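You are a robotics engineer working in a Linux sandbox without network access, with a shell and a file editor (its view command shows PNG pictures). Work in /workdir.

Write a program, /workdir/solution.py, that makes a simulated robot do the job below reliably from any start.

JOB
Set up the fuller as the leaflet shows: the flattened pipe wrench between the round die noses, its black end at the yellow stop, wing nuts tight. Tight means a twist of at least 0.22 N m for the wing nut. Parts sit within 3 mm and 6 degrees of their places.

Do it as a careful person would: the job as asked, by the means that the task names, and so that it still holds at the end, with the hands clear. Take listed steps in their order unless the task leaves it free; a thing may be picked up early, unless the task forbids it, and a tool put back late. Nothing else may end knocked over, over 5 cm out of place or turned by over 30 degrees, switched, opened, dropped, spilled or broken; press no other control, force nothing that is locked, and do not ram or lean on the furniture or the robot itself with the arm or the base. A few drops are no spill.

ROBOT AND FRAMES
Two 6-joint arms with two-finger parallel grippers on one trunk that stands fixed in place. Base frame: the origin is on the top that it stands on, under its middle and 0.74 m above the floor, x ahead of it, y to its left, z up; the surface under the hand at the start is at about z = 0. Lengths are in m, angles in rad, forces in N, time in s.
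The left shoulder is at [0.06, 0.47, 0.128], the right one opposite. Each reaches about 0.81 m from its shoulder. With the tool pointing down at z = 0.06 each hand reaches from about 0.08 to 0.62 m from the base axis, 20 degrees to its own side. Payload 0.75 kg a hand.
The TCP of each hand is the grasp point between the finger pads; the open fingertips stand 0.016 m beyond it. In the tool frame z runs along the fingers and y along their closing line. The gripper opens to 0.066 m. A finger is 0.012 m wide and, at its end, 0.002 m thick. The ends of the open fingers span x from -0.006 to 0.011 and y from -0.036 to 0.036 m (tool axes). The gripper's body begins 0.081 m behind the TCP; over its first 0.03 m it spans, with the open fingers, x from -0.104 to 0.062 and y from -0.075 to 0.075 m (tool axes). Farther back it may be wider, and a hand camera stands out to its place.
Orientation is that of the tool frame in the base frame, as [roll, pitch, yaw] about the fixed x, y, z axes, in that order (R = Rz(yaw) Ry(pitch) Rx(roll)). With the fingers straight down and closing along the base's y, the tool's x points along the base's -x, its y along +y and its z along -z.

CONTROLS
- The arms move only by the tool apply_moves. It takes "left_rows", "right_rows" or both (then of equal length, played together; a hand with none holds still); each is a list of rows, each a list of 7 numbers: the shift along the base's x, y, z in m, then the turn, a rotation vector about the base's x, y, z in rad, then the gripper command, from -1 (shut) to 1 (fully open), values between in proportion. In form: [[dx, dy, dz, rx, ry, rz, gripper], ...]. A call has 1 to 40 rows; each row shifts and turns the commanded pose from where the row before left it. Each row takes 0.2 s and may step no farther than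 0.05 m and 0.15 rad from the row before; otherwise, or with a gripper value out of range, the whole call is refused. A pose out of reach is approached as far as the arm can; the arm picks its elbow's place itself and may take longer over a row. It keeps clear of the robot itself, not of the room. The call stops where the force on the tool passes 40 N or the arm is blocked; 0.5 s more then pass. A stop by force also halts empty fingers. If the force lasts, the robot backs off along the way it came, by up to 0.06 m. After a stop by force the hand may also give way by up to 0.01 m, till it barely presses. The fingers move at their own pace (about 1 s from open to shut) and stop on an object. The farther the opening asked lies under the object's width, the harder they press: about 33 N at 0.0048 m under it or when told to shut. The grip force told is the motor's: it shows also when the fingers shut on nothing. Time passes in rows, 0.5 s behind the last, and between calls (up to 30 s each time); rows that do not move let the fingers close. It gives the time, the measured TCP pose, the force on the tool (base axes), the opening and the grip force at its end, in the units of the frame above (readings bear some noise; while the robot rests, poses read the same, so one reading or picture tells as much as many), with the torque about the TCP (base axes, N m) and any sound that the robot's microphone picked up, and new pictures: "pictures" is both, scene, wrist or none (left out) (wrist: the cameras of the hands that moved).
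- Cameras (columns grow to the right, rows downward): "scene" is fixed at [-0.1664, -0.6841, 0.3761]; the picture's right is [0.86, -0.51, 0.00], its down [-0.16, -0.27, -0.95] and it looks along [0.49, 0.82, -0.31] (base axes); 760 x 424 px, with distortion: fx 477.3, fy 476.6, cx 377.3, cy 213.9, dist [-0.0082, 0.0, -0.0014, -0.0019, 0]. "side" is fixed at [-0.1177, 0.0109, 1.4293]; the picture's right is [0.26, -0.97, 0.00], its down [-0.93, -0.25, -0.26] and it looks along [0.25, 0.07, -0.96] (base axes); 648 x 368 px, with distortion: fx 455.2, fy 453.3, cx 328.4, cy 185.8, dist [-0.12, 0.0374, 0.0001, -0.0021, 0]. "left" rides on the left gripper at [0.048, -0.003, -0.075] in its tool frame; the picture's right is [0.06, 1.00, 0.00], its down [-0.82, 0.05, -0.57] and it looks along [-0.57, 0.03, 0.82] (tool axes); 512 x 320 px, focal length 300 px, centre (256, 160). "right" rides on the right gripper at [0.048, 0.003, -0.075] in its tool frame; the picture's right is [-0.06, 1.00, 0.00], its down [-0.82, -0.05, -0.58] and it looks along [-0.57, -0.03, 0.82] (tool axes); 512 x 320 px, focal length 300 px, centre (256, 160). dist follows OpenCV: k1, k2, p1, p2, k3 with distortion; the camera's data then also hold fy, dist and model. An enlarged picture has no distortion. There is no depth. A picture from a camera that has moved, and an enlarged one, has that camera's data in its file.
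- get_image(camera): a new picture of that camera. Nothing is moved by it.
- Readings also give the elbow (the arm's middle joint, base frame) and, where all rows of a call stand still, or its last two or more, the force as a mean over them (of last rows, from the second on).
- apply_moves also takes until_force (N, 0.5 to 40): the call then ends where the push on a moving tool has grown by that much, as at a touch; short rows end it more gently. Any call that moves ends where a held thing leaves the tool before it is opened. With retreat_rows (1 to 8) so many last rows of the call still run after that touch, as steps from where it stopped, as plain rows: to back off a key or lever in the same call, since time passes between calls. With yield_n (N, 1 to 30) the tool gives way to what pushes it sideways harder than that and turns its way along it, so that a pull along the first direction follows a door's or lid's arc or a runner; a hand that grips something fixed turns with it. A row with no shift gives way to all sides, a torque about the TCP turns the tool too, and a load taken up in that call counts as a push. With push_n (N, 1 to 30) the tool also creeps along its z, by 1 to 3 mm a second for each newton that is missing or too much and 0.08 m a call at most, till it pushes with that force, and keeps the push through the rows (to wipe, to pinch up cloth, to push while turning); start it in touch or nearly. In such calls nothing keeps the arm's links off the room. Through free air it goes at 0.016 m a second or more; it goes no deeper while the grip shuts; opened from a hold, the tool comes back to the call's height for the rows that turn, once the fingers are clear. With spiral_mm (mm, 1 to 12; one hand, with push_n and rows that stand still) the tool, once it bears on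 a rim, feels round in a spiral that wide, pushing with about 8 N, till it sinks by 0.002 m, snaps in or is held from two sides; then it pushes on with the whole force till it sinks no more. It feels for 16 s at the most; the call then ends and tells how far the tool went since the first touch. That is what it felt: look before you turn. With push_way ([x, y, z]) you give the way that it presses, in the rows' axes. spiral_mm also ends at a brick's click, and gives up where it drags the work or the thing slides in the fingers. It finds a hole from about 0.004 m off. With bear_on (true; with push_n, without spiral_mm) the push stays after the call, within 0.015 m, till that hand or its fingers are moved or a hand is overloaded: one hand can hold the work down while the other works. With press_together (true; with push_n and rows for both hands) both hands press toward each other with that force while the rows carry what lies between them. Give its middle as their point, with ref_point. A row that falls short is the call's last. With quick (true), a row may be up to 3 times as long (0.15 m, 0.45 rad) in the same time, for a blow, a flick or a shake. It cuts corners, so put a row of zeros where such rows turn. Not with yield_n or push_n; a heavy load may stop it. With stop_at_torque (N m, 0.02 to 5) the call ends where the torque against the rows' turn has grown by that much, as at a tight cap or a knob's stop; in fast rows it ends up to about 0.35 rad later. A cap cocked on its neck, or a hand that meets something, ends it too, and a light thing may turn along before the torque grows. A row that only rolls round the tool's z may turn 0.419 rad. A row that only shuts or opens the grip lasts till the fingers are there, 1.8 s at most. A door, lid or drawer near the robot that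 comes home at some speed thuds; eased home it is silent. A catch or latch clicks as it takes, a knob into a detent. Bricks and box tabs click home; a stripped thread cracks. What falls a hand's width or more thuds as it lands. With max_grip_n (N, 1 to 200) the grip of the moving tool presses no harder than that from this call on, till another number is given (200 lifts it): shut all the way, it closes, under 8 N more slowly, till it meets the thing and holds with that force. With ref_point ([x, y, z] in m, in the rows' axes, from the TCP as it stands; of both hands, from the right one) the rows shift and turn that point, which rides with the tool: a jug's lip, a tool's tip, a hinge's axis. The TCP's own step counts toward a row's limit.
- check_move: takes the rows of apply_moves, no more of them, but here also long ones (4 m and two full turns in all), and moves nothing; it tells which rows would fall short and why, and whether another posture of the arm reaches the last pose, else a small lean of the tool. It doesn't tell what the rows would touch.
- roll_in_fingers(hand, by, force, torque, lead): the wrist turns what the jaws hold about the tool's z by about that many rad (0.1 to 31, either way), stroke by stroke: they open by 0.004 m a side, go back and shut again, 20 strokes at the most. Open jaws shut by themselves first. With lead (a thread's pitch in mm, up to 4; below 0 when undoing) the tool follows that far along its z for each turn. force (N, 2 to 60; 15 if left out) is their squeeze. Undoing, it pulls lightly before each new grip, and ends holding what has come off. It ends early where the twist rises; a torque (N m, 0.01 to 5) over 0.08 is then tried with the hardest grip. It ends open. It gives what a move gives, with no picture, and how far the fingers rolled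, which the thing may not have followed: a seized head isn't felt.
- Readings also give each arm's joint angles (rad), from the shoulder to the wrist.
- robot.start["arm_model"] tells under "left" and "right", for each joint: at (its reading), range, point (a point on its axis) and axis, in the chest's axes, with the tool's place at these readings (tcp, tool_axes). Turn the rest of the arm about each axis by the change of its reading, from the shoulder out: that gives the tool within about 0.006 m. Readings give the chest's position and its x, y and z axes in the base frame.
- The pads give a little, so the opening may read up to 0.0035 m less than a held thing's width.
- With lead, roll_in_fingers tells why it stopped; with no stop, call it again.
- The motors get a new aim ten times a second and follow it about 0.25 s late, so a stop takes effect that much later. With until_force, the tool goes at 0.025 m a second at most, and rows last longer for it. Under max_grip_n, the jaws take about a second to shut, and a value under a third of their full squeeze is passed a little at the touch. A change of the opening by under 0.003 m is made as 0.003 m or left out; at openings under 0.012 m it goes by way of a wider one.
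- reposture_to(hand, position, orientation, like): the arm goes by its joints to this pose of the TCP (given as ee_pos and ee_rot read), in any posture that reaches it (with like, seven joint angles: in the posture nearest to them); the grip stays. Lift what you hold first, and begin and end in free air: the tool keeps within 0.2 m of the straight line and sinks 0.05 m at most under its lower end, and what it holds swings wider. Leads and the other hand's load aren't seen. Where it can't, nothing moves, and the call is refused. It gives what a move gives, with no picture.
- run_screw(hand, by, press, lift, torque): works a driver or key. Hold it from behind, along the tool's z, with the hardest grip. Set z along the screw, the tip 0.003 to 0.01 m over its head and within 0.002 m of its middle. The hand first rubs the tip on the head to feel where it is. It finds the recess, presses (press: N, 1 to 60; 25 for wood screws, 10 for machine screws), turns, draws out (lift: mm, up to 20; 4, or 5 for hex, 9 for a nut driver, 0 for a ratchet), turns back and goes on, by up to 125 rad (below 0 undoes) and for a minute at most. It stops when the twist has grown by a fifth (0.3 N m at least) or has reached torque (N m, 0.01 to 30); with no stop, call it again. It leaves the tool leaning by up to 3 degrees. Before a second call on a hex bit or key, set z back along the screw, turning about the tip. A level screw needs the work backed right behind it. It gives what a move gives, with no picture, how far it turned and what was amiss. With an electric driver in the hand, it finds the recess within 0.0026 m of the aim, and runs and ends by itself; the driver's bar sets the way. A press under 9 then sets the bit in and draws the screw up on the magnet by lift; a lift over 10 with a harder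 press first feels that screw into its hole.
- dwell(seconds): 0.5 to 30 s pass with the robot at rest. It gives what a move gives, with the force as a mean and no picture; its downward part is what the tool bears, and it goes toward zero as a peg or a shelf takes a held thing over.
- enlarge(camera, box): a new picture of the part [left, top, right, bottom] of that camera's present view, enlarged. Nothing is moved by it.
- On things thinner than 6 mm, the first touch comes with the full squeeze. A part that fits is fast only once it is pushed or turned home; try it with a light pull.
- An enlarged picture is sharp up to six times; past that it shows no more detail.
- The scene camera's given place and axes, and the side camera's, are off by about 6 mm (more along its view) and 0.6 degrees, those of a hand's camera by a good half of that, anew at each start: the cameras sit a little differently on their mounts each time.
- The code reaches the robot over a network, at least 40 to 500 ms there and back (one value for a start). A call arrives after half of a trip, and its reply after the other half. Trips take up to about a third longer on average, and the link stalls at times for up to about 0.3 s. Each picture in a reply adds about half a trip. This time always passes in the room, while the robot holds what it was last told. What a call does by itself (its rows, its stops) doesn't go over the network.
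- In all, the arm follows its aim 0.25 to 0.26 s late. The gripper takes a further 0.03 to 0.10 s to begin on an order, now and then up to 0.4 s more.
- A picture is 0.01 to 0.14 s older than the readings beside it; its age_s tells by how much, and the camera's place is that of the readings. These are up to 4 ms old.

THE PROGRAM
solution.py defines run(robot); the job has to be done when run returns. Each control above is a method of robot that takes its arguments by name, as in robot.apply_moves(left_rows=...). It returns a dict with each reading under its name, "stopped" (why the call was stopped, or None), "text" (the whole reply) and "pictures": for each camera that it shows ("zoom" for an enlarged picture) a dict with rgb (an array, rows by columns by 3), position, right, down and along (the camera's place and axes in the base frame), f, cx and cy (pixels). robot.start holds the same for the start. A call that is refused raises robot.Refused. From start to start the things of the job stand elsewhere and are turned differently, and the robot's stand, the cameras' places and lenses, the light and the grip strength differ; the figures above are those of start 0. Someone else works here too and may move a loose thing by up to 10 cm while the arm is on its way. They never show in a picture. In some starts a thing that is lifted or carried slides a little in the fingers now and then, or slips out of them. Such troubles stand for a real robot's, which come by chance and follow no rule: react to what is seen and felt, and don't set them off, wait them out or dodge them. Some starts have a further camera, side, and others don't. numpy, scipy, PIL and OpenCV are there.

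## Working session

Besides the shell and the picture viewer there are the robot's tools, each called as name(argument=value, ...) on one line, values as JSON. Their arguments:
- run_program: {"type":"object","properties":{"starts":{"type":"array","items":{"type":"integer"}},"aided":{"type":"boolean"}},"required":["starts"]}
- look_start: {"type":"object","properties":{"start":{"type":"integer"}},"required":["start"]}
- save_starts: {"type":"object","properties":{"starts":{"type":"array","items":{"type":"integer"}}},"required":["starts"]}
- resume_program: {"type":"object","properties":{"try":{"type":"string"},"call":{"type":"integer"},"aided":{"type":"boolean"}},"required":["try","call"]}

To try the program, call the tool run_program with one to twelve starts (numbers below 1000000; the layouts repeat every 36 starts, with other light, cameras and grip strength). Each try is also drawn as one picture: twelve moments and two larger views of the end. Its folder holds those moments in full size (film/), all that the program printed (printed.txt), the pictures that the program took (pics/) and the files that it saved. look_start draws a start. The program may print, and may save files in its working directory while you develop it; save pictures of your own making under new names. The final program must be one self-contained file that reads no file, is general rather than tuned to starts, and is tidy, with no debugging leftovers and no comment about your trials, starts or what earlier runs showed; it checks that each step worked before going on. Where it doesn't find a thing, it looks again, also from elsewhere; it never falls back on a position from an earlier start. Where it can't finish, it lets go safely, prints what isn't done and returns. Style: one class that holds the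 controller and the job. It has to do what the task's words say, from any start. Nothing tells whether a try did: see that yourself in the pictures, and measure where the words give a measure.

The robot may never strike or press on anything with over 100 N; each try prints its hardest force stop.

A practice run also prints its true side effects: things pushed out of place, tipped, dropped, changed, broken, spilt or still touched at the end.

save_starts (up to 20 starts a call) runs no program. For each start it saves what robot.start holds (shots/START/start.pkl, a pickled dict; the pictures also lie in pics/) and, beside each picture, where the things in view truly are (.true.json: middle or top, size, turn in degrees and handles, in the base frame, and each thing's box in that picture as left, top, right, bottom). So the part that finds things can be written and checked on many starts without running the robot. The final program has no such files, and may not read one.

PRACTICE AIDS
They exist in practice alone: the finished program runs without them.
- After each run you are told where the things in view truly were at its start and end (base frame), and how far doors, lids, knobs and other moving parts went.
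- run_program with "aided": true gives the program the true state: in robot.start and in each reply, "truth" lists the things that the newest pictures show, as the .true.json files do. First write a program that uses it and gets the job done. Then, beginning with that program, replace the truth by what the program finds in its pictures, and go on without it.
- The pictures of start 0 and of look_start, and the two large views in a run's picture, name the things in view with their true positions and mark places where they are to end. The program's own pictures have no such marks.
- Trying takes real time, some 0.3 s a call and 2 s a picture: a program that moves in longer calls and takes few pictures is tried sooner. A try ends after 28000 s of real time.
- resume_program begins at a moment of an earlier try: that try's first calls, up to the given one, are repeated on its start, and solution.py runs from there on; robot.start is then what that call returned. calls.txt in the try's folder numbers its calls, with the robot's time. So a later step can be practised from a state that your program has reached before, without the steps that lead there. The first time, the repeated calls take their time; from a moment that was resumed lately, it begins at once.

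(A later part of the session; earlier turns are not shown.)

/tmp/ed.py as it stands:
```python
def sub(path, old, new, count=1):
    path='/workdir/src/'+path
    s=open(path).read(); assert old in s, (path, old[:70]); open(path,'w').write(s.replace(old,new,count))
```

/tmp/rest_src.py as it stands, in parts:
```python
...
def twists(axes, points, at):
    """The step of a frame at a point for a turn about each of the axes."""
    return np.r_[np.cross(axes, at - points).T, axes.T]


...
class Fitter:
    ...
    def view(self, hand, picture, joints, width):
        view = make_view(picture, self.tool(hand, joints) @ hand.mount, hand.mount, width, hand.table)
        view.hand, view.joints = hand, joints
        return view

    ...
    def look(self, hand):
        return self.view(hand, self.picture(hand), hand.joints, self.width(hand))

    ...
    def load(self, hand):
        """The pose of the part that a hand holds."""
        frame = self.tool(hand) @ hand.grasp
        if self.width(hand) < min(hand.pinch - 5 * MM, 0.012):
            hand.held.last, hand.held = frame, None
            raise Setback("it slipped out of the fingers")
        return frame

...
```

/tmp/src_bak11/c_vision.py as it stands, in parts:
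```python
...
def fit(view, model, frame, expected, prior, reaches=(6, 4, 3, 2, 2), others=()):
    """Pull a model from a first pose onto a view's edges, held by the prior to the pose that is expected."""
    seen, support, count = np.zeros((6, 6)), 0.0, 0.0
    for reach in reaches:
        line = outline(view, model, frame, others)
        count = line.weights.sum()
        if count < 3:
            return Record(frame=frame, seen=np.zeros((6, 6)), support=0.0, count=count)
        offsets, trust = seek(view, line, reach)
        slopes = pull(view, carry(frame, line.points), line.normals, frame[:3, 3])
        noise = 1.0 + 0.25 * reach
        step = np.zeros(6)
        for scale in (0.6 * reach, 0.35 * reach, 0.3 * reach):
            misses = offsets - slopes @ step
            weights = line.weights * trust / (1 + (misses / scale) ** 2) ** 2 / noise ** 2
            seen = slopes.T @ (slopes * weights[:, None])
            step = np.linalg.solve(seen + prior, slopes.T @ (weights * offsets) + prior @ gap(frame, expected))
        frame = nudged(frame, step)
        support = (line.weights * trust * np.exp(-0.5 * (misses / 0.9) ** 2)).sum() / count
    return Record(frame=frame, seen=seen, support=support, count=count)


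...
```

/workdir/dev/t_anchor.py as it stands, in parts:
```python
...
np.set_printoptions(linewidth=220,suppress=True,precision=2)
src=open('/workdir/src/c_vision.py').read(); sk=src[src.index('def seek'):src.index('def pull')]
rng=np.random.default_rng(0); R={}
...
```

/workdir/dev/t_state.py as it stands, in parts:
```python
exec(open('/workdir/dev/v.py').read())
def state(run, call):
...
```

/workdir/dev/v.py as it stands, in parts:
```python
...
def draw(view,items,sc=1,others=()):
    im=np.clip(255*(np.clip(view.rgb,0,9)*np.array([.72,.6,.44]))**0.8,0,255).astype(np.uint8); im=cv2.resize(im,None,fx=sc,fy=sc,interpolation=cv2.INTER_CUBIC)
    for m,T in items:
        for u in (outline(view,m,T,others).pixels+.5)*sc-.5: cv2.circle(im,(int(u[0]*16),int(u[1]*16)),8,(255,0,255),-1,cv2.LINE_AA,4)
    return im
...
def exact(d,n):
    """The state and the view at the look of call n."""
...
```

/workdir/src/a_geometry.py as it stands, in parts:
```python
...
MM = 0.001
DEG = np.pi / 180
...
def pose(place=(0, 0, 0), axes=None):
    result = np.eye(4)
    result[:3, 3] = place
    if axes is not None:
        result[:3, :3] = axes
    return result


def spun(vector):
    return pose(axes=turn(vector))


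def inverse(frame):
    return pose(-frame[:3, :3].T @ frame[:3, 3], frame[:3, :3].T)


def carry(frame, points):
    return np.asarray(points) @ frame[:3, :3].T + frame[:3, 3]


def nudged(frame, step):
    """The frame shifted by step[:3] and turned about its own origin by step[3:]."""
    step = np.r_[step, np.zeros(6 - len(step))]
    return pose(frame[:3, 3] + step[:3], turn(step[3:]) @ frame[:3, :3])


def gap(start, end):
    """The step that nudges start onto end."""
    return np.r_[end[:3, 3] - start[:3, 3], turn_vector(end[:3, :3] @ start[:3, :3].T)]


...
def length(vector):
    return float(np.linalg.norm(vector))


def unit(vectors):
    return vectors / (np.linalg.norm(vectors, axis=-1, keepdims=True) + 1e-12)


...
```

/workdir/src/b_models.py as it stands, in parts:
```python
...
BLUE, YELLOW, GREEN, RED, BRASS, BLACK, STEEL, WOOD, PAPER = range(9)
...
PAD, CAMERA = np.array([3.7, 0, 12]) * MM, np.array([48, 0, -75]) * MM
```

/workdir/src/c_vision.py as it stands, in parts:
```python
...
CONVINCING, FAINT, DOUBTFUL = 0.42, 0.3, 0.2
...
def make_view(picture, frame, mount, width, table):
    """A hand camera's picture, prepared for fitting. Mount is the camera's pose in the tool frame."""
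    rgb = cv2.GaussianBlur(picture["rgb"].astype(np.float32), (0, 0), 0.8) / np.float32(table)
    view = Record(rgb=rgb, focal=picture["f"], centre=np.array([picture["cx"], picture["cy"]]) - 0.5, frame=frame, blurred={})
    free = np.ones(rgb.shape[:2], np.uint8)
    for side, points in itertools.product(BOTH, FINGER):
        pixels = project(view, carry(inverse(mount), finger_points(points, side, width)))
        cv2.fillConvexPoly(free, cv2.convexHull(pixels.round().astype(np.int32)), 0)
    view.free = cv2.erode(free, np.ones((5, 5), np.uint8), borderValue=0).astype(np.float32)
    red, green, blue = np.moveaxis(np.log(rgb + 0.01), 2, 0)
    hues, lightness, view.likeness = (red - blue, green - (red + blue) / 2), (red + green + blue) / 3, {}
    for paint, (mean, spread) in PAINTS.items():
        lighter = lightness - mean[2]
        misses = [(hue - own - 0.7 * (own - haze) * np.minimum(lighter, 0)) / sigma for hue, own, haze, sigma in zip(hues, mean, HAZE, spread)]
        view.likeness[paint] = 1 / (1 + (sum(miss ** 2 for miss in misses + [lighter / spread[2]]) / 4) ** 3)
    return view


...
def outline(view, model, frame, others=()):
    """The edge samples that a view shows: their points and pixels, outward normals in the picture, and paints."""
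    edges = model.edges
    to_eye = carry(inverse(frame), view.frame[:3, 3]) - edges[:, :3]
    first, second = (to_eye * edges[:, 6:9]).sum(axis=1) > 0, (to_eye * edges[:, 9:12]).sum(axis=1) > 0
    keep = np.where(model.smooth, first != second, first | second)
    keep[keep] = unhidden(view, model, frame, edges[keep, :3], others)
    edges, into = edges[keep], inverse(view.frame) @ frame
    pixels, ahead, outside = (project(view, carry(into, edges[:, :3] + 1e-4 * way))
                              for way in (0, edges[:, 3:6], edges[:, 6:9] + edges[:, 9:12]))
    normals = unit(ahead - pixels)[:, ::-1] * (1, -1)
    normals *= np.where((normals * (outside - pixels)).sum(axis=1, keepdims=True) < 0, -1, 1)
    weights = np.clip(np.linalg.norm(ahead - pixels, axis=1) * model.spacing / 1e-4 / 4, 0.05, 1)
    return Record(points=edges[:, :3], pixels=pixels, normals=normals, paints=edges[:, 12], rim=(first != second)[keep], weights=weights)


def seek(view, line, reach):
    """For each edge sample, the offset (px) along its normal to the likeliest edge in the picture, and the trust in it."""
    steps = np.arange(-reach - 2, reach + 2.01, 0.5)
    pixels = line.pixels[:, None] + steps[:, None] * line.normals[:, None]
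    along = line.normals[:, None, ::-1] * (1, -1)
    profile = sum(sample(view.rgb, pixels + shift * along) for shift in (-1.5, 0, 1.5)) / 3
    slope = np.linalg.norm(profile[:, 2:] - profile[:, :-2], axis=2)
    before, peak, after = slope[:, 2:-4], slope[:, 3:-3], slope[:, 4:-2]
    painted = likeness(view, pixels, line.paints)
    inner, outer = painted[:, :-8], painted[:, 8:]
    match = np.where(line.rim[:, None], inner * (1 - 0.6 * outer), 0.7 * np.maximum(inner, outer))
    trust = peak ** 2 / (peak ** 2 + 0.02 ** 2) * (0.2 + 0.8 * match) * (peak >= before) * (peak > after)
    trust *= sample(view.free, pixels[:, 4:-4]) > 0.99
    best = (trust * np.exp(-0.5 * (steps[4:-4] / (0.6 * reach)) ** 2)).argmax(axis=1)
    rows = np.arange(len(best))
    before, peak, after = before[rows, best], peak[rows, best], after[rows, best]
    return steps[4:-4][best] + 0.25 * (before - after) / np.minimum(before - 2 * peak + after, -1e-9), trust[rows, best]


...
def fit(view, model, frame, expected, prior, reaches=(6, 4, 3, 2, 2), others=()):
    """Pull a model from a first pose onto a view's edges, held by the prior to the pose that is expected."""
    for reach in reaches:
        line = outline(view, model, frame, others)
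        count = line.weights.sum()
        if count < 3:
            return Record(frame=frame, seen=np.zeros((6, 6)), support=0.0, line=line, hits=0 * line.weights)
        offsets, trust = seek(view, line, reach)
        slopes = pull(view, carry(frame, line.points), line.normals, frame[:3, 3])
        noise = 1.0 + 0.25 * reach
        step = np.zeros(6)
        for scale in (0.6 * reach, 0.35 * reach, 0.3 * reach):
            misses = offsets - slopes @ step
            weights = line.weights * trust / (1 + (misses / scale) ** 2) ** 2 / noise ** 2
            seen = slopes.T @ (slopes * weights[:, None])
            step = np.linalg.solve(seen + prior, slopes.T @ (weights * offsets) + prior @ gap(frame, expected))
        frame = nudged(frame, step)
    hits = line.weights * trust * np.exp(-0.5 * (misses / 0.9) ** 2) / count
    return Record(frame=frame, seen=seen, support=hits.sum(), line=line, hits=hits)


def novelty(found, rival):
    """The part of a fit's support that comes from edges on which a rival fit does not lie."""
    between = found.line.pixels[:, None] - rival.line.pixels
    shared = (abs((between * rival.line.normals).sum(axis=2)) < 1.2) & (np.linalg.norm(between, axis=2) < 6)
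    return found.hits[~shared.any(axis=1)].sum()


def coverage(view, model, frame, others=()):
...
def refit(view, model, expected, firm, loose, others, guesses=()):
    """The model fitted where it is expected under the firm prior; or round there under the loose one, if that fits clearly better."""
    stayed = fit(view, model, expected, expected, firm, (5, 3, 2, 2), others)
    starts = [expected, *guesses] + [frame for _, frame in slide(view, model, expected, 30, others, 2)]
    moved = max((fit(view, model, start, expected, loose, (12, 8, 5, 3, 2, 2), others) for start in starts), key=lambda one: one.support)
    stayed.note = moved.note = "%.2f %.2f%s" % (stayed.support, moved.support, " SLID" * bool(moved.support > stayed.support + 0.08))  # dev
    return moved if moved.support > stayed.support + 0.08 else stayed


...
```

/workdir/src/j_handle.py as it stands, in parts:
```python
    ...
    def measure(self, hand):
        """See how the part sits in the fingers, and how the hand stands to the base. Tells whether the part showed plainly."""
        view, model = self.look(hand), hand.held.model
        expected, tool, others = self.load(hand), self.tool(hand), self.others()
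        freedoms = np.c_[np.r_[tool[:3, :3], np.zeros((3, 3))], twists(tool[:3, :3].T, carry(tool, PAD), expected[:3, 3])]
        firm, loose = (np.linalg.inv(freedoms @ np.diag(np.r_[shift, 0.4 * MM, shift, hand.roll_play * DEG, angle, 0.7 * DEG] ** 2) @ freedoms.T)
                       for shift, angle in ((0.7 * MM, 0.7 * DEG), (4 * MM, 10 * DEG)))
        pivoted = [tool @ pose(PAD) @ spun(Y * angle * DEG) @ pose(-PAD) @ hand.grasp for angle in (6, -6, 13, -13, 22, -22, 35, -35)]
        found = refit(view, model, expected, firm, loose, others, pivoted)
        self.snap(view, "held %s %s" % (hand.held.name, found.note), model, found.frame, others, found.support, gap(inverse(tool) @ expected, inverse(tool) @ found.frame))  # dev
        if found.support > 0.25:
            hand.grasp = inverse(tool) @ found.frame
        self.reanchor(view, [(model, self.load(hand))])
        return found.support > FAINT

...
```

```bash
cd /workdir; cp /tmp/src_bak11/c_vision.py src/; python3 - <<'E'
exec(open('/tmp/ed.py').read())
sub('c_vision.py','''            return Record(frame=frame, seen=np.zeros((6, 6)), support=0.0, count=count)
''','''            return Record(frame=frame, seen=np.zeros((6, 6)), support=0.0, line=line, hits=0 * line.weights)
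''')
sub('c_vision.py','''    seen, support, count = np.zeros((6, 6)), 0.0, 0.0
    for reach in reaches:
        line = outline(view, model, frame, others)
        count = line.weights.sum()
        if count < 3:
''','''    for reach in reaches:
        line = outline(view, model, frame, others)
        if line.weights.sum() < 3:
''')
sub('c_vision.py','''        support = (line.weights * trust * np.exp(-0.5 * (misses / 0.9) ** 2)).sum() / count
    return Record(frame=frame, seen=seen, support=support, count=count)
''','''    hits = line.weights * trust * np.exp(-0.5 * (misses / 0.9) ** 2)
    return Record(frame=frame, seen=seen, support=hits.sum() / line.weights.sum(), line=line, hits=hits)


def evidence(found):
    """How much of the picture's edges a fit explains. An inner edge that falls on the outline does not count a second time."""
    line = found.line
    between = line.pixels[:, None] - line.pixels[line.rim]
    on_rim = ((abs((between * line.normals[line.rim]).sum(axis=2)) < 2) & (np.linalg.norm(between, axis=2) < 5)).any(axis=1)
    return (found.hits - DOUBTFUL * line.weights)[line.rim | ~on_rim].sum()
''')
sub('c_vision.py','''key=lambda one: one.support)
    stayed.note = moved.note = "%.2f %.2f%s" % (stayed.support, moved.support, " SLID" * bool(moved.support > stayed.support + 0.08))  # dev
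    return moved if moved.support > stayed.support + 0.08 else stayed
''','''key=evidence)
    better = evidence(moved) > evidence(stayed) + 0.08 * stayed.line.weights.sum()
    stayed.note = moved.note = "%.2f %.2f%s" % (stayed.support, moved.support, " SLID" * bool(better))  # dev
    return moved if better else stayed
''')
sub('c_vision.py','''    to_eye = carry(inverse(frame), view.frame[:3, 3]) - edges[:, :3]
    first, second = (to_eye * edges[:, 6:9]).sum(axis=1) > 0, (to_eye * edges[:, 9:12]).sum(axis=1) > 0
''','''    to_eye = unit(carry(inverse(frame), view.frame[:3, 3]) - edges[:, :3])
    facing = np.array([(to_eye * edges[:, 6:9]).sum(axis=1), (to_eye * edges[:, 9:12]).sum(axis=1)])
    first, second = facing > 0
''')
sub('c_vision.py','''    return Record(points=edges[:, :3], pixels=pixels, normals=normals, paints=edges[:, 12], rim=(first != second)[keep], weights=weights)
''','''    return Record(points=edges[:, :3], pixels=pixels, normals=normals, paints=edges[:, 12], rim=(first != second)[keep], weights=weights,
                  glancing=(facing.max(axis=0)[keep] < 0.2) & (edges[:, 12] == BLACK))
''')
sub('c_vision.py','''    match = np.where(line.rim[:, None], inner * (1 - 0.6 * outer), 0.7 * np.maximum(inner, outer))
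    trust =''','''    match = np.where(line.rim[:, None], inner * (1 - 0.6 * outer), 0.7 * np.maximum(inner, outer))
    match = np.maximum(match, view.gloss * line.glancing[:, None])
    trust =''')
sub('c_vision.py','''frame=frame, blurred={})''','''frame=frame, blurred={}, gloss=0.0)''')
sub('j_handle.py','''        view, model = self.look(hand), hand.held.model
        expected,''','''        view, model = self.look(hand), hand.held.model
        view.gloss = 0.7  # a black face that is seen at a glance mirrors the table, so its edges count whatever its colour
        expected,''')
E
cat > /tmp/t3.py <<'E'
exec(open('/workdir/dev/v.py').read())
np.set_printoptions(precision=0,suppress=True)
import re
out=[]
for d in sys.argv[2:]:
  d=d.split('/')[-1]
  for l in open('/workdir/runs/%s/trace.txt'%d):
    if '  held' in l:
      n=int(l.split()[0]); old=np.array([float(x) for x in l[l.index('[')+1:l.index(']')].split()])
      F,v=exact(d,n)
      hand=v.hand; model=hand.held.model; v.gloss=0.7
      expected, tool, others = F.tool(hand)@hand.grasp, F.tool(hand), F.others()
      freedoms = np.c_[np.r_[tool[:3, :3], np.zeros((3, 3))], twists(tool[:3, :3].T, carry(tool, PAD), expected[:3, 3])]
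      firm, loose = (np.linalg.inv(freedoms @ np.diag(np.r_[shift, 0.4 * MM, shift, hand.roll_play * DEG, angle, 0.7 * DEG] ** 2) @ freedoms.T) for shift, angle in ((0.7 * MM, 0.7 * DEG), (4 * MM, 10 * DEG)))
      pivoted = [tool @ pose(PAD) @ spun(Y * angle * DEG) @ pose(-PAD) @ hand.grasp for angle in (6, -6, 13, -13, 22, -22, 35, -35)]
      f=refit(v,model,expected,firm,loose,others,pivoted)
      new=gap(inverse(tool)@expected,inverse(tool)@f.frame)*1e3
      if length((new-old)*(1,1,1,.04,.04,.04))>1.6:
        print(len(out),d[9:],n,hand.held.name,'OLD',' '.join(l[l.index(hand.held.name)+len(hand.held.name):l.index('[')].split()[:-1]),old[[0,2,4]],'NEW',f.note,new[[0,2,4]],flush=True)
        im=draw(v,[(model,f.frame)],2)[100:400,280:760].copy(); cv2.putText(im,'%s %d'%(d[9:],n),(4,290),0,.7,(255,255,0),2); out.append(im)
pickle.dump(out,open(sys.argv[1],'wb'))
E
time (python3 /tmp/t3.py /tmp/a.pkl runs/049_* > /tmp/o1.txt & python3 /tmp/t3.py /tmp/b.pkl runs/046_* > /tmp/o2.txt; wait); cat /tmp/o1.txt /tmp/o2.txt | sed 's/  */ /g'
```

```text
0 720 80 short die OLD 0.30 0.58 SLID [ -2. 5. -208.] NEW 0.15 0.64 SLID [ -0. 1. -116.]
1 720 84 short die OLD 0.55 0.58 [-0. 0. 0.] NEW 0.63 0.64 SLID [ 1. -4. 90.]
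2 737 331 wing nut OLD 0.54 0.63 SLID [ -1. -2. -44.] NEW 0.54 0.63 [-0. -0. -0.]
3 737 462 wing nut OLD 0.34 0.43 SLID [ 2. -4. 1.] NEW 0.34 0.43 [ 0. -0. 1.]
4 737 466 wing nut OLD 0.49 0.57 [-0. 0. 2.] NEW 0.49 0.57 SLID [ -2. 3. -12.]
5 737 468 wing nut OLD 0.50 0.57 [-0. 0. 2.] NEW 0.50 0.57 SLID [ -2. 3. -14.]
6 740 668 long die OLD 0.58 0.59 [ 0. -0. -0.] NEW 0.58 0.54 SLID [ 9. 2. 150.]
7 740 673 long die OLD 0.65 0.69 [ 0. -0. -1.] NEW 0.65 0.62 SLID [ -12. 0. -186.]
8 748 660 long die OLD 0.49 0.83 SLID [ -4. -2. -60.] NEW 0.66 0.73 [-0. -0. -1.]
9 748 665 long die OLD 0.64 0.71 [-0. -0. -1.] NEW 0.70 0.71 SLID [ 4. 1. 61.]
10 749 656 long die OLD 0.54 0.76 SLID [ -13. -6. -221.] NEW 0.68 0.68 [-0. -0. -2.]
11 749 660 long die OLD 0.76 0.81 [ 0. -0. 0.] NEW 0.76 0.76 SLID [ 13. 6. 218.]
12 749 677 long die OLD 0.54 0.55 [ 0. 0. -0.] NEW 0.48 0.64 SLID [ 12. 6. 219.]
13 749 685 long die OLD 0.69 0.72 [ 0. -0. 0.] NEW 0.69 0.69 SLID [ 13. 6. 217.]
14 749 693 long die OLD 0.67 0.59 [-0. 0. -0.] NEW 0.67 0.67 SLID [ 12. 6. 218.]
15 749 698 long die OLD 0.66 0.65 [-0. 0. -0.] NEW 0.66 0.67 SLID [ 12. 6. 218.]
16 751 822 long die OLD 0.76 0.85 SLID [ 12. -0. 175.] NEW 0.77 0.78 [-0. 0. -3.]
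17 751 827 long die OLD 0.71 0.71 [ 0. -0. -0.] NEW 0.73 0.71 SLID [ 5. 1. 70.]
18 752 566 long die OLD 0.49 0.77 SLID [ -14. -7. -235.] NEW 0.65 0.65 [-1. -1. -2.]
19 752 571 long die OLD 0.81 0.82 [-0. 0. 0.] NEW 0.81 0.73 SLID [ 13. 7. 234.]
20 752 573 long die OLD 0.77 0.77 [ 0. -0. 0.] NEW 0.77 0.66 SLID [ -8. 1. -120.]
21 752 582 long die OLD 0.71 0.77 [-0. 0. 0.] NEW 0.71 0.77 SLID [ 8. 5. 153.]
22 752 586 long die OLD 0.76 0.79 [ 0. -0. 0.] NEW 0.76 0.70 SLID [ 14. 6. 238.]
23 752 593 long die OLD 0.73 0.76 [-0. 0. 0.] NEW 0.73 0.61 SLID [ -12. -7. -239.]
24 752 595 long die OLD 0.88 0.89 [-0. 0. -0.] NEW 0.88 0.76 SLID [ 14. 6. 238.]
25 752 604 long die OLD 0.80 0.80 [-0. 0. -0.] NEW 0.80 0.79 SLID [ 8. 5. 153.]
26 752 609 long die OLD 0.67 0.73 [ 0. -0. 0.] NEW 0.67 0.62 SLID [ -8. 0. -121.]
27 752 963 long die OLD 0.05 0.78 SLID [-7. -6. 77.] NEW 0.15 0.58 SLID [-6. -4. 44.]
28 753 691 long die OLD 0.49 0.77 SLID [ -14. -7. -241.] NEW 0.62 0.77 [ 0. -0. 4.]
29 753 696 long die OLD 0.83 0.83 [-0. -0. 0.] NEW 0.83 0.75 SLID [ 14. 6. 244.]
30 753 701 long die OLD 0.63 0.62 [-0. 0. -0.] NEW 0.63 0.65 SLID [ 14. 7. 244.]
31 753 707 long die OLD 0.74 0.74 [-0. 0. 0.] NEW 0.74 0.60 SLID [ -13. -8. -249.]
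32 753 712 long die OLD 0.74 0.74 [ 0. -0. -0.] NEW 0.74 0.69 SLID [ 14. 6. 244.]
33 753 717 long die OLD 0.73 0.76 [-0. -0. 0.] NEW 0.73 0.76 SLID [ 8. 5. 144.]
34 753 722 long die OLD 0.65 0.69 [ 0. -0. -0.] NEW 0.65 0.67 SLID [ 14. 6. 244.]
35 753 732 long die OLD 0.68 0.71 [ 0. -0. 0.] NEW 0.68 0.58 SLID [ -12. -5. -214.]
36 753 735 long die OLD 0.68 0.70 [-0. 0. -0.] NEW 0.68 0.68 SLID [ 14. 7. 244.]
37 754 52 short die OLD 0.26 0.52 SLID [ 2. 4. 111.] NEW 0.29 0.55 SLID [ -0. 4. -26.]
38 754 303 sleeve OLD 0.51 0.56 [ 0. -0. -0.] NEW 0.51 0.56 SLID [ -11. -5. -230.]
39 754 307 sleeve OLD 0.43 0.51 [-0. 0. 0.] NEW 0.43 0.51 SLID [ 0. 3. 25.]
40 755 805 long die OLD 0.54 0.67 SLID [-3. 5. -8.] NEW 0.55 0.68 SLID [ -6. 1. -93.]
41 755 809 long die OLD 0.61 0.64 [ 0. 1. 11.] NEW 0.65 0.68 [ -1. -1. -16.]
42 755 823 long die OLD 0.62 0.70 [0. 0. 3.] NEW 0.64 0.71 SLID [ -2. -1. -30.]
43 755 857 long die OLD 0.63 0.77 SLID [ 3. -4. 21.] NEW 0.64 0.69 [0. 0. 5.]
0 360 675 long die OLD 0.41 0.50 SLID [ 3. 7. 108.] NEW 0.43 0.52 SLID [ -3. -4. -100.]
1 360 688 long die OLD 0.36 0.46 SLID [ 8. -1. 136.] NEW 0.37 0.40 [0. 0. 0.]
2 360 703 long die OLD 0.28 0.37 SLID [ 4. 4. 67.] NEW 0.28 0.43 SLID [ 25. 8. 483.]
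3 360 708 long die OLD 0.36 0.40 [0. 0. 0.] NEW 0.36 0.40 SLID [ 25. 11. 440.]
4 360 715 long die OLD 0.38 0.41 [ 0. -0. -0.] NEW 0.38 0.40 SLID [ 25. 10. 427.]
5 360 720 long die OLD 0.42 0.45 [-0. -0. 0.] NEW 0.42 0.38 SLID [ 16. 7. 359.]
6 370 51 short die OLD 0.47 0.71 SLID [ 2. 1. 67.] NEW 0.70 0.73 [0. 0. 5.]
7 377 268 sleeve OLD 0.42 0.50 SLID [ 0. -2. -1.] NEW 0.42 0.50 [-0. -0. 1.]
8 380 130 wrench OLD 0.49 0.57 SLID [ -0. -2. -62.] NEW 0.49 0.57 [ 0. 0. -4.]
9 382 569 wing nut OLD 0.20 0.61 SLID [-1. -2. 32.] NEW 0.20 0.60 SLID [-1. -1. 4.]
10 382 730 long die OLD 0.49 0.64 SLID [ -16. -0. -215.] NEW 0.66 0.65 [-0. -0. 7.]
11 382 735 long die OLD 0.65 0.78 SLID [ 12. 0. 184.] NEW 0.65 0.77 [-0. 0. -2.]
12 383 50 short die OLD 0.45 0.38 [-0. -0. -4.] NEW 0.38 0.58 SLID [ 1. 1. -47.]
13 384 64 short die OLD 0.22 0.23 [-1. -0. -0.] NEW 0.16 0.27 SLID [ -11. 9. -426.]
14 384 68 short die OLD 0.19 0.25 [-0. -0. 1.] NEW 0.16 0.25 SLID [ -6. 3. -160.]
15 384 76 short die OLD 0.12 0.23 SLID [ -6. 4. -167.] NEW 0.16 0.23 [-0. -0. 0.]
16 384 819 long die OLD 0.48 0.81 SLID [ -5. -2. -75.] NEW 0.63 0.71 [-0. -0. -3.]
17 385 582 long die OLD 0.58 0.47 [ -1. -0. -10.] NEW 0.58 0.60 SLID [ -18. 2. -253.]
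18 385 587 long die OLD 0.44 0.42 [-0. -0. -1.] NEW 0.44 0.48 SLID [ 8. 9. 161.]
19 385 600 long die OLD 0.28 0.47 SLID [ 1. 4. 20.] NEW 0.28 0.36 SLID [ -12. -3. -212.]
real	2m31.866s
user	4m37.106s
sys	0m0.559s
```

```bash
cd /workdir; python3 - <<'E'
import pickle,cv2,numpy as np
a=pickle.load(open('/tmp/a.pkl','rb')); b=pickle.load(open('/tmp/b.pkl','rb'))
ims=[a[i] for i in (6,7,8,9,16,17,27,38,40)]+[b[i] for i in (2,3,5,11,17,18,19)]
cv2.imwrite('/tmp/s.jpg',np.vstack([np.hstack(ims[r:r+4]) for r in range(0,16,4)])[:,:,::-1],[1,90])
E
grep -n "LEG long" -A14 runs/049_start740/trace.txt | grep "LEG\|held\|RETRY\|seated\|cocked" | cut -c1-150; grep -n "LEG long" -A24 runs/046_start385/trace.txt | grep "LEG\|held\|RETRY\|seated\|cocked" | cut -c1-150
```

```text
293:649 1072s LEG long die right 1.14 True 44.00 20.00 start 0.22 lean 0 carry
298-663 1093s   held long die 0.81 0.82 0.81 [-0.2 -0.   0.2 -0.7 -2.9  2. ]
300-668 1106s   held long die 0.58 0.59 0.58 [ 0.   0.  -0.  -0.2 -0.   0.2]
303-673 1111s   held long die 0.65 0.69 0.65 [ 0.1  0.  -0.2  0.1 -0.7 -1.2]
295:570 1008s LEG long die right 1.03 True 44.00 20.00 start 0.23 lean 0 
300-582 1026s   held long die 0.58 0.47 0.58 [ -1.2  -0.   -0.4   0.4 -10.   -1.1]
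302-587 1039s   held long die 0.44 0.42 0.44 [-0.1 -0.  -0.  -0.2 -0.8  0.5]
305-592 1045s   held long die 0.41 0.32 0.41 [ 0.  -0.  -0.  -0.1  0.2  0.4]
313-598 1070s RETRY
314-600 1074s   held long die 0.28 0.47 SLID 0.47 [ 0.8  0.   3.6 -1.2 19.8  2.5]
317-601 1076s stopped stopped in row 3 (right hand): the held thing left the tool; the commanded pose is now the measured one
322:626 1115s LEG long die left 0.07 True 44.00 0.00 start 0.02 lean 0 
327-639 1164s   held long die 0.34 0.71 SLID 0.71 [ 2.2 -0.4  2.8  8.1 33.1 -0.4]
329-643 1168s   held long die 0.63 0.63 0.63 [ 0.1  0.1 -0.  -2.   2.3 -0.5]
332-648 1174s   held long die 0.64 0.64 0.64 [-0.1  0.   0.1  0.  -1.3 -0.5]
338-656 1200s stopped stopped in row 5 (left hand): it sank and bears again, or is held from two sides; the commanded pose is now the measured one
341-657 1202s seated [ 1.6 -0.  -2.8 -4.2  2.  -0.8]
```

View /tmp/s.jpg

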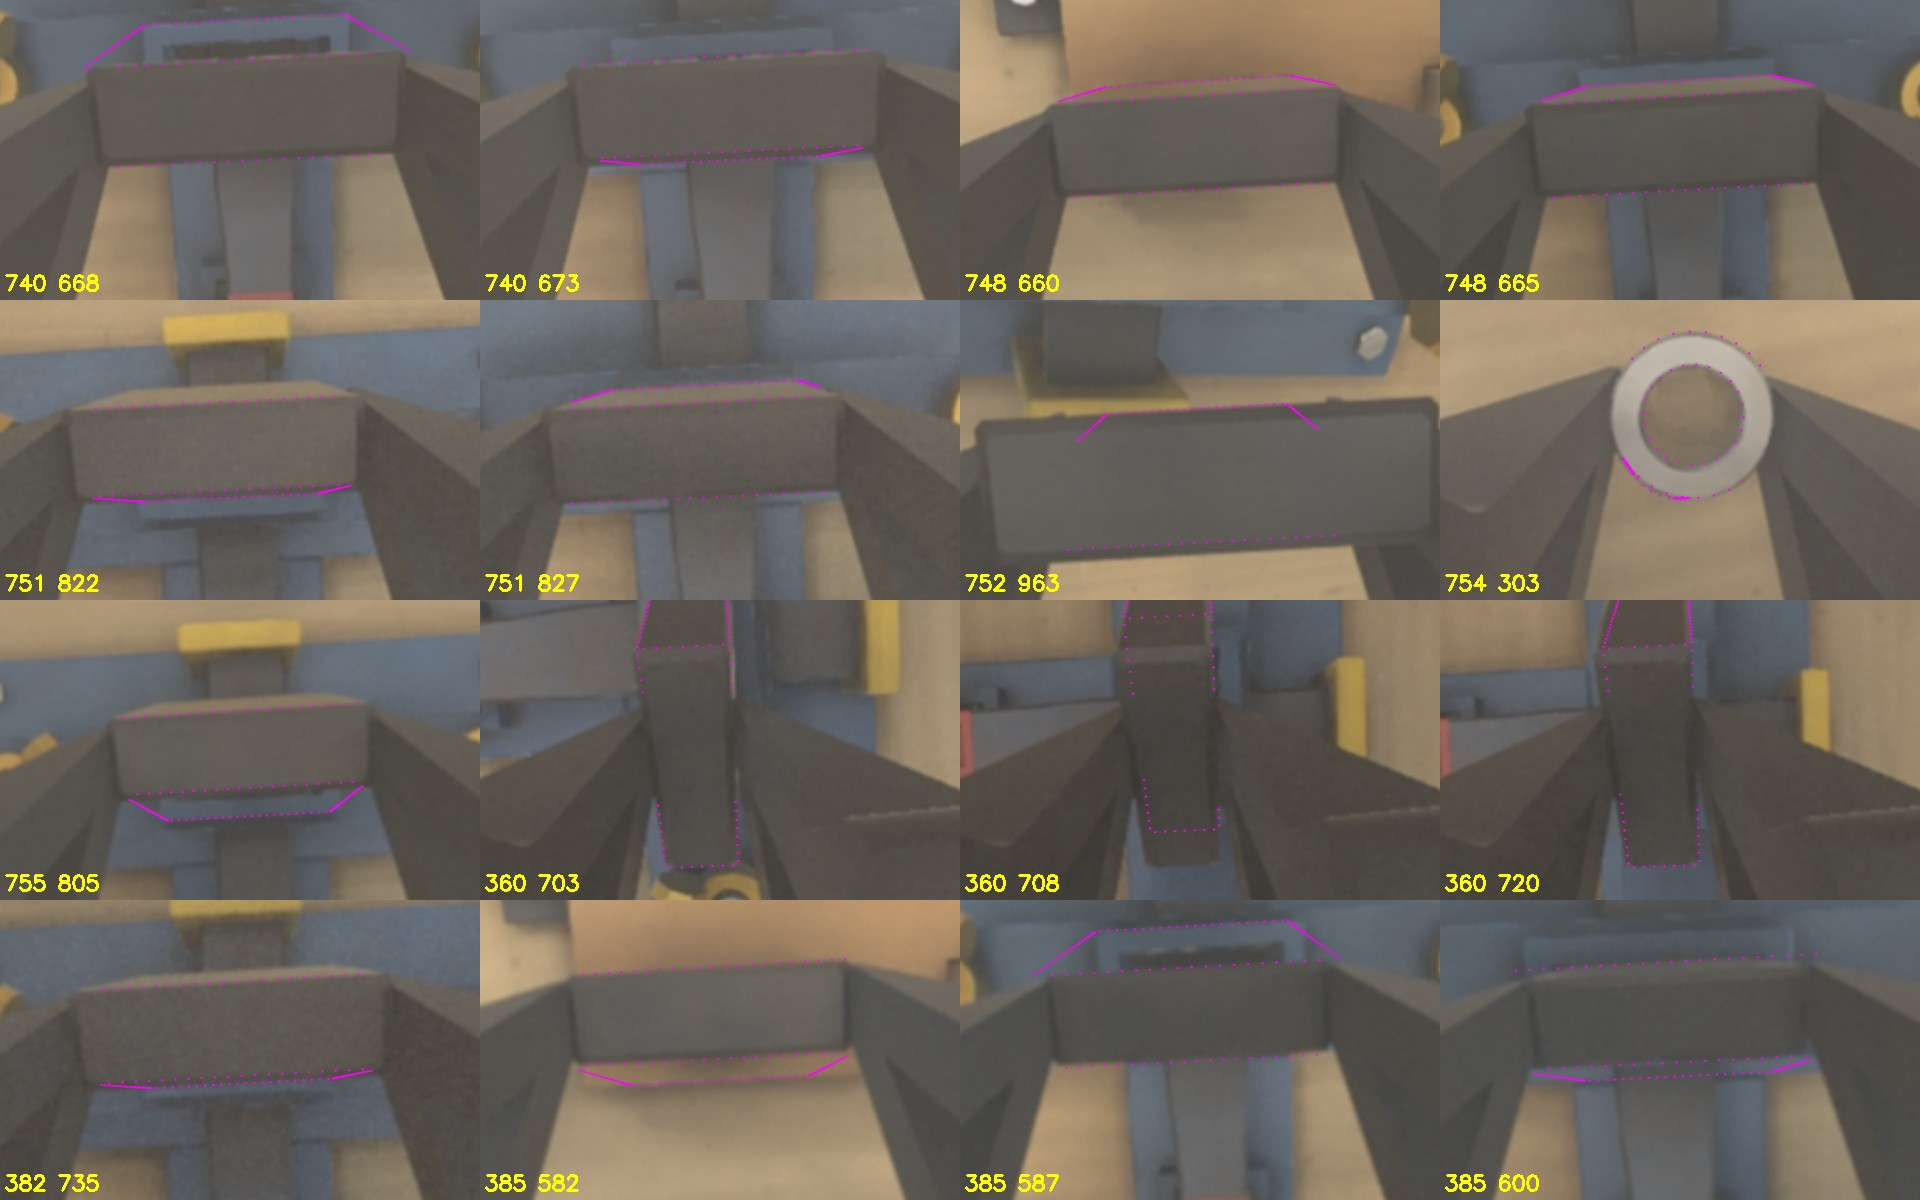

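```bash
cd /workdir; cp /tmp/src_bak11/c_vision.py /tmp/src_bak11/j_handle.py src/; python3 - <<'E'
exec(open('/tmp/ed.py').read())
sub('c_vision.py','''            return Record(frame=frame, seen=np.zeros((6, 6)), support=0.0, count=count)
''','''            return Record(frame=frame, seen=np.zeros((6, 6)), support=0.0, line=line, hits=0 * line.weights)
''')
sub('c_vision.py','''    seen, support, count = np.zeros((6, 6)), 0.0, 0.0
    for reach in reaches:
        line = outline(view, model, frame, others)
        count = line.weights.sum()
        if count < 3:
''','''    for reach in reaches:
        line = outline(view, model, frame, others)
        if line.weights.sum() < 3:
''')
sub('c_vision.py','''        support = (line.weights * trust * np.exp(-0.5 * (misses / 0.9) ** 2)).sum() / count
    return Record(frame=frame, seen=seen, support=support, count=count)
''','''    hits = trust * np.exp(-0.5 * (misses / 0.9) ** 2)
    return Record(frame=frame, seen=seen, support=np.average(hits, weights=line.weights), line=line, hits=hits)


def plain_support(found, rival):
    """A fit's support on the edges that a rival fit shows too. The edges of a black face that is seen at a glance count little,
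    since it mirrors the table."""
    weights = found.line.weights * np.where(found.line.glancing, 0.15, 1) * np.where(np.isin(found.line.numbers, rival.line.numbers), 1, 0.01)
    return weights @ found.hits / (weights.sum() + 1e-9)
''')
sub('c_vision.py','''    moved = max((fit(view, model, start, expected, loose, (12, 8, 5, 3, 2, 2), others) for start in starts), key=lambda one: one.support)
    stayed.note = moved.note = "%.2f %.2f%s" % (stayed.support, moved.support, " SLID" * bool(moved.support > stayed.support + 0.08))  # dev
    return moved if moved.support > stayed.support + 0.08 else stayed
''','''    fits = [fit(view, model, start, expected, loose, (12, 8, 5, 3, 2, 2), others) for start in starts]
    better = [one for one in fits if one.support > stayed.support + 0.08 and plain_support(one, stayed) > plain_support(stayed, one) + 0.06]
    for one in [stayed] + better: one.note = "%.2f %.2f%s" % (stayed.support, one.support, " SLID" * bool(better))  # dev
    return max(better, key=lambda one: plain_support(one, one) - 0.015 * gap(expected, one.frame) @ loose @ gap(expected, one.frame), default=stayed)
''')
sub('c_vision.py','''    to_eye = carry(inverse(frame), view.frame[:3, 3]) - edges[:, :3]
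    first, second = (to_eye * edges[:, 6:9]).sum(axis=1) > 0, (to_eye * edges[:, 9:12]).sum(axis=1) > 0
''','''    to_eye = unit(carry(inverse(frame), view.frame[:3, 3]) - edges[:, :3])
    facing = np.array([(to_eye * edges[:, 6:9]).sum(axis=1), (to_eye * edges[:, 9:12]).sum(axis=1)])
    first, second = facing > 0
''')
sub('c_vision.py','''    return Record(points=edges[:, :3], pixels=pixels, normals=normals, paints=edges[:, 12], rim=(first != second)[keep], weights=weights)
''','''    return Record(points=edges[:, :3], pixels=pixels, normals=normals, paints=edges[:, 12], rim=(first != second)[keep], weights=weights,
                  numbers=np.flatnonzero(keep), glancing=(facing.max(axis=0)[keep] < 0.2) & (edges[:, 12] == BLACK))
''')
E
cat > /tmp/t4.py <<'E'
exec(open('/workdir/dev/v.py').read())
np.set_printoptions(precision=0,suppress=True)
out=[]
for d in sys.argv[2:]:
  d=d.split('/')[-1]; first=None
  for l in open('/workdir/runs/%s/trace.txt'%d):
    if ' grip ' in l: first=None
    if '  held' in l:
      n=int(l.split()[0]); oldstep=np.array([float(x) for x in l[l.index('[')+1:l.index(']')].split()])
      F,v=exact(d,n); hand=v.hand; model=hand.held.model
      if first is None: first=mine=hand.grasp; last=np.zeros(6)
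      old=gap(first,nudged(hand.grasp,oldstep*1e-3*(float(l[:l.index('[')].split()[-1])>.25)))*1e3
      tool, others = F.tool(hand), F.others(); expected=tool@mine
      freedoms = np.c_[np.r_[tool[:3, :3], np.zeros((3, 3))], twists(tool[:3, :3].T, carry(tool, PAD), expected[:3, 3])]
      firm, loose = (np.linalg.inv(freedoms @ np.diag(np.r_[shift, 0.4 * MM, shift, hand.roll_play * DEG, angle, 0.7 * DEG] ** 2) @ freedoms.T) for shift, angle in ((0.7 * MM, 0.7 * DEG), (4 * MM, 10 * DEG)))
      pivoted = [tool @ pose(PAD) @ spun(Y * angle * DEG) @ pose(-PAD) @ mine for angle in (6, -6, 13, -13, 22, -22, 35, -35)]
      f=refit(v,model,expected,firm,loose,others,pivoted)
      if f.support>.25: mine=inverse(tool)@f.frame
      new=gap(first,mine)*1e3
      if length((new-old-last)*(1,1,1,.04,.04,.04))>1.6:
        print(len(out),d[9:],n,hand.held.name,'OLD',old[[0,2,4]],'NEW',f.note,new[[0,2,4]],flush=True); last=new-old
        im=draw(v,[(model,f.frame)],2)[100:400,280:760].copy(); cv2.putText(im,'%s %d'%(d[9:],n),(4,290),0,.7,(255,255,0),2); out.append(im)
pickle.dump(out,open(sys.argv[1],'wb'))
E
time (python3 /tmp/t4.py /tmp/a.pkl runs/049_* > /tmp/o1.txt & python3 /tmp/t4.py /tmp/b.pkl runs/046_* > /tmp/o2.txt; wait); cat /tmp/o1.txt /tmp/o2.txt | sed 's/  */ /g'
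```

```text
0 720 47 short die OLD [ 1. 2. -116.] NEW 0.07 0.20 SLID [0. 0. 0.]
1 720 80 short die OLD [ -2. 5. -208.] NEW 0.30 0.30 [ 1. 0. -3.]
2 720 84 short die OLD [ -2. 6. -208.] NEW 0.30 0.58 SLID [ -0. 1. -118.]
3 743 54 short die OLD [0. 2. 6.] NEW 0.58 0.58 [ -1. 1. -48.]
4 743 59 short die OLD [0. 2. 4.] NEW 0.52 0.61 SLID [ -5. -0. -228.]
5 746 404 sleeve OLD [ -3. -1. -66.] NEW 0.35 0.44 SLID [ 0. 2. 30.]
6 748 669 long die OLD [-0. -1. 1.] NEW 0.63 0.63 [ -4. -2. -60.]
7 749 656 long die OLD [ -13. -6. -221.] NEW 0.54 0.54 [-0. -0. -2.]
8 749 665 long die OLD [ -13. -6. -221.] NEW 0.50 0.63 SLID [ -18. -1. -267.]
9 749 672 long die OLD [ -13. -6. -221.] NEW 0.64 0.64 [ -17. -0. -246.]
10 751 817 long die OLD [ -17. -1. -243.] NEW 0.50 0.50 [-0. -0. 1.]
11 751 822 long die OLD [ -5. -1. -68.] NEW 0.57 0.57 [-0. -0. 2.]
12 752 566 long die OLD [ -14. -7. -235.] NEW 0.49 0.49 [-1. -1. -1.]
13 752 573 long die OLD [ -14. -7. -235.] NEW 0.48 0.68 SLID [ -18. -2. -264.]
14 753 691 long die OLD [ -14. -7. -241.] NEW 0.49 0.76 SLID [ -6. -2. -95.]
15 754 52 short die OLD [ 2. 5. 104.] NEW 0.26 0.51 SLID [-0. 4. -9.]
16 754 54 short die OLD [ 0. 4. -8.] NEW 0.55 0.55 [ 0. 4. -8.]
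17 755 800 long die OLD [ -17. -1. -252.] NEW 0.47 0.47 [-0. -0. -4.]
18 755 805 long die OLD [ -20. 5. -260.] NEW 0.29 0.49 SLID [ -25. -3. -394.]
19 755 809 long die OLD [ -19. 5. -249.] NEW 0.44 0.62 SLID [ -21. 4. -282.]
20 755 857 long die OLD [ -16. 2. -223.] NEW 0.44 0.77 SLID [ -16. 2. -223.]
0 360 325 sleeve OLD [ -3. 1. -37.] NEW 0.46 0.46 [ 0. 0. -1.]
1 360 688 long die OLD [ 4. 9. 162.] NEW 0.36 0.36 [-4. 10. 27.]
2 360 693 long die OLD [ 9. 11. 255.] NEW 0.41 0.60 SLID [ 3. 9. 158.]
3 360 703 long die OLD [ 13. 15. 322.] NEW 0.28 0.28 [ 3. 9. 158.]
4 360 708 long die OLD [ 13. 15. 323.] NEW 0.20 0.33 SLID [ 6. 12. 190.]
5 368 70 short die OLD [ -4. 1. -86.] NEW 0.53 0.62 SLID [ 1. 4. 144.]
6 370 51 short die OLD [ 2. 1. 67.] NEW 0.47 0.47 [0. 0. 3.]
7 370 55 short die OLD [ 0. 1. -7.] NEW 0.61 0.61 [ 1. 0. -5.]
8 382 730 long die OLD [ -16. -0. -215.] NEW 0.49 0.49 [-0. -0. 7.]
9 382 735 long die OLD [ -3. -0. -31.] NEW 0.62 0.62 [-0. -0. 11.]
10 384 47 short die OLD [ 4. 4. -65.] NEW 0.04 0.31 SLID [ 3. 4. -121.]
11 384 51 short die OLD [ 9. 2. 93.] NEW 0.31 0.31 [ 3. 4. -121.]
12 384 55 short die OLD [ 16. -3. 332.] NEW 0.26 0.26 [ 3. 4. -121.]
13 384 64 short die OLD [ 16. -3. 332.] NEW 0.23 0.33 SLID [ 7. 2. 52.]
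14 384 68 short die OLD [ 16. -3. 332.] NEW 0.22 0.34 SLID [ 0. 8. -92.]
15 384 76 short die OLD [ 16. -3. 332.] NEW 0.22 0.43 SLID [ 1. 10. -8.]
16 384 78 short die OLD [ 24. -6. 483.] NEW 0.32 0.50 SLID [ -2. 12. -61.]
real	2m24.129s
user	4m25.607s
sys	0m0.698s
```

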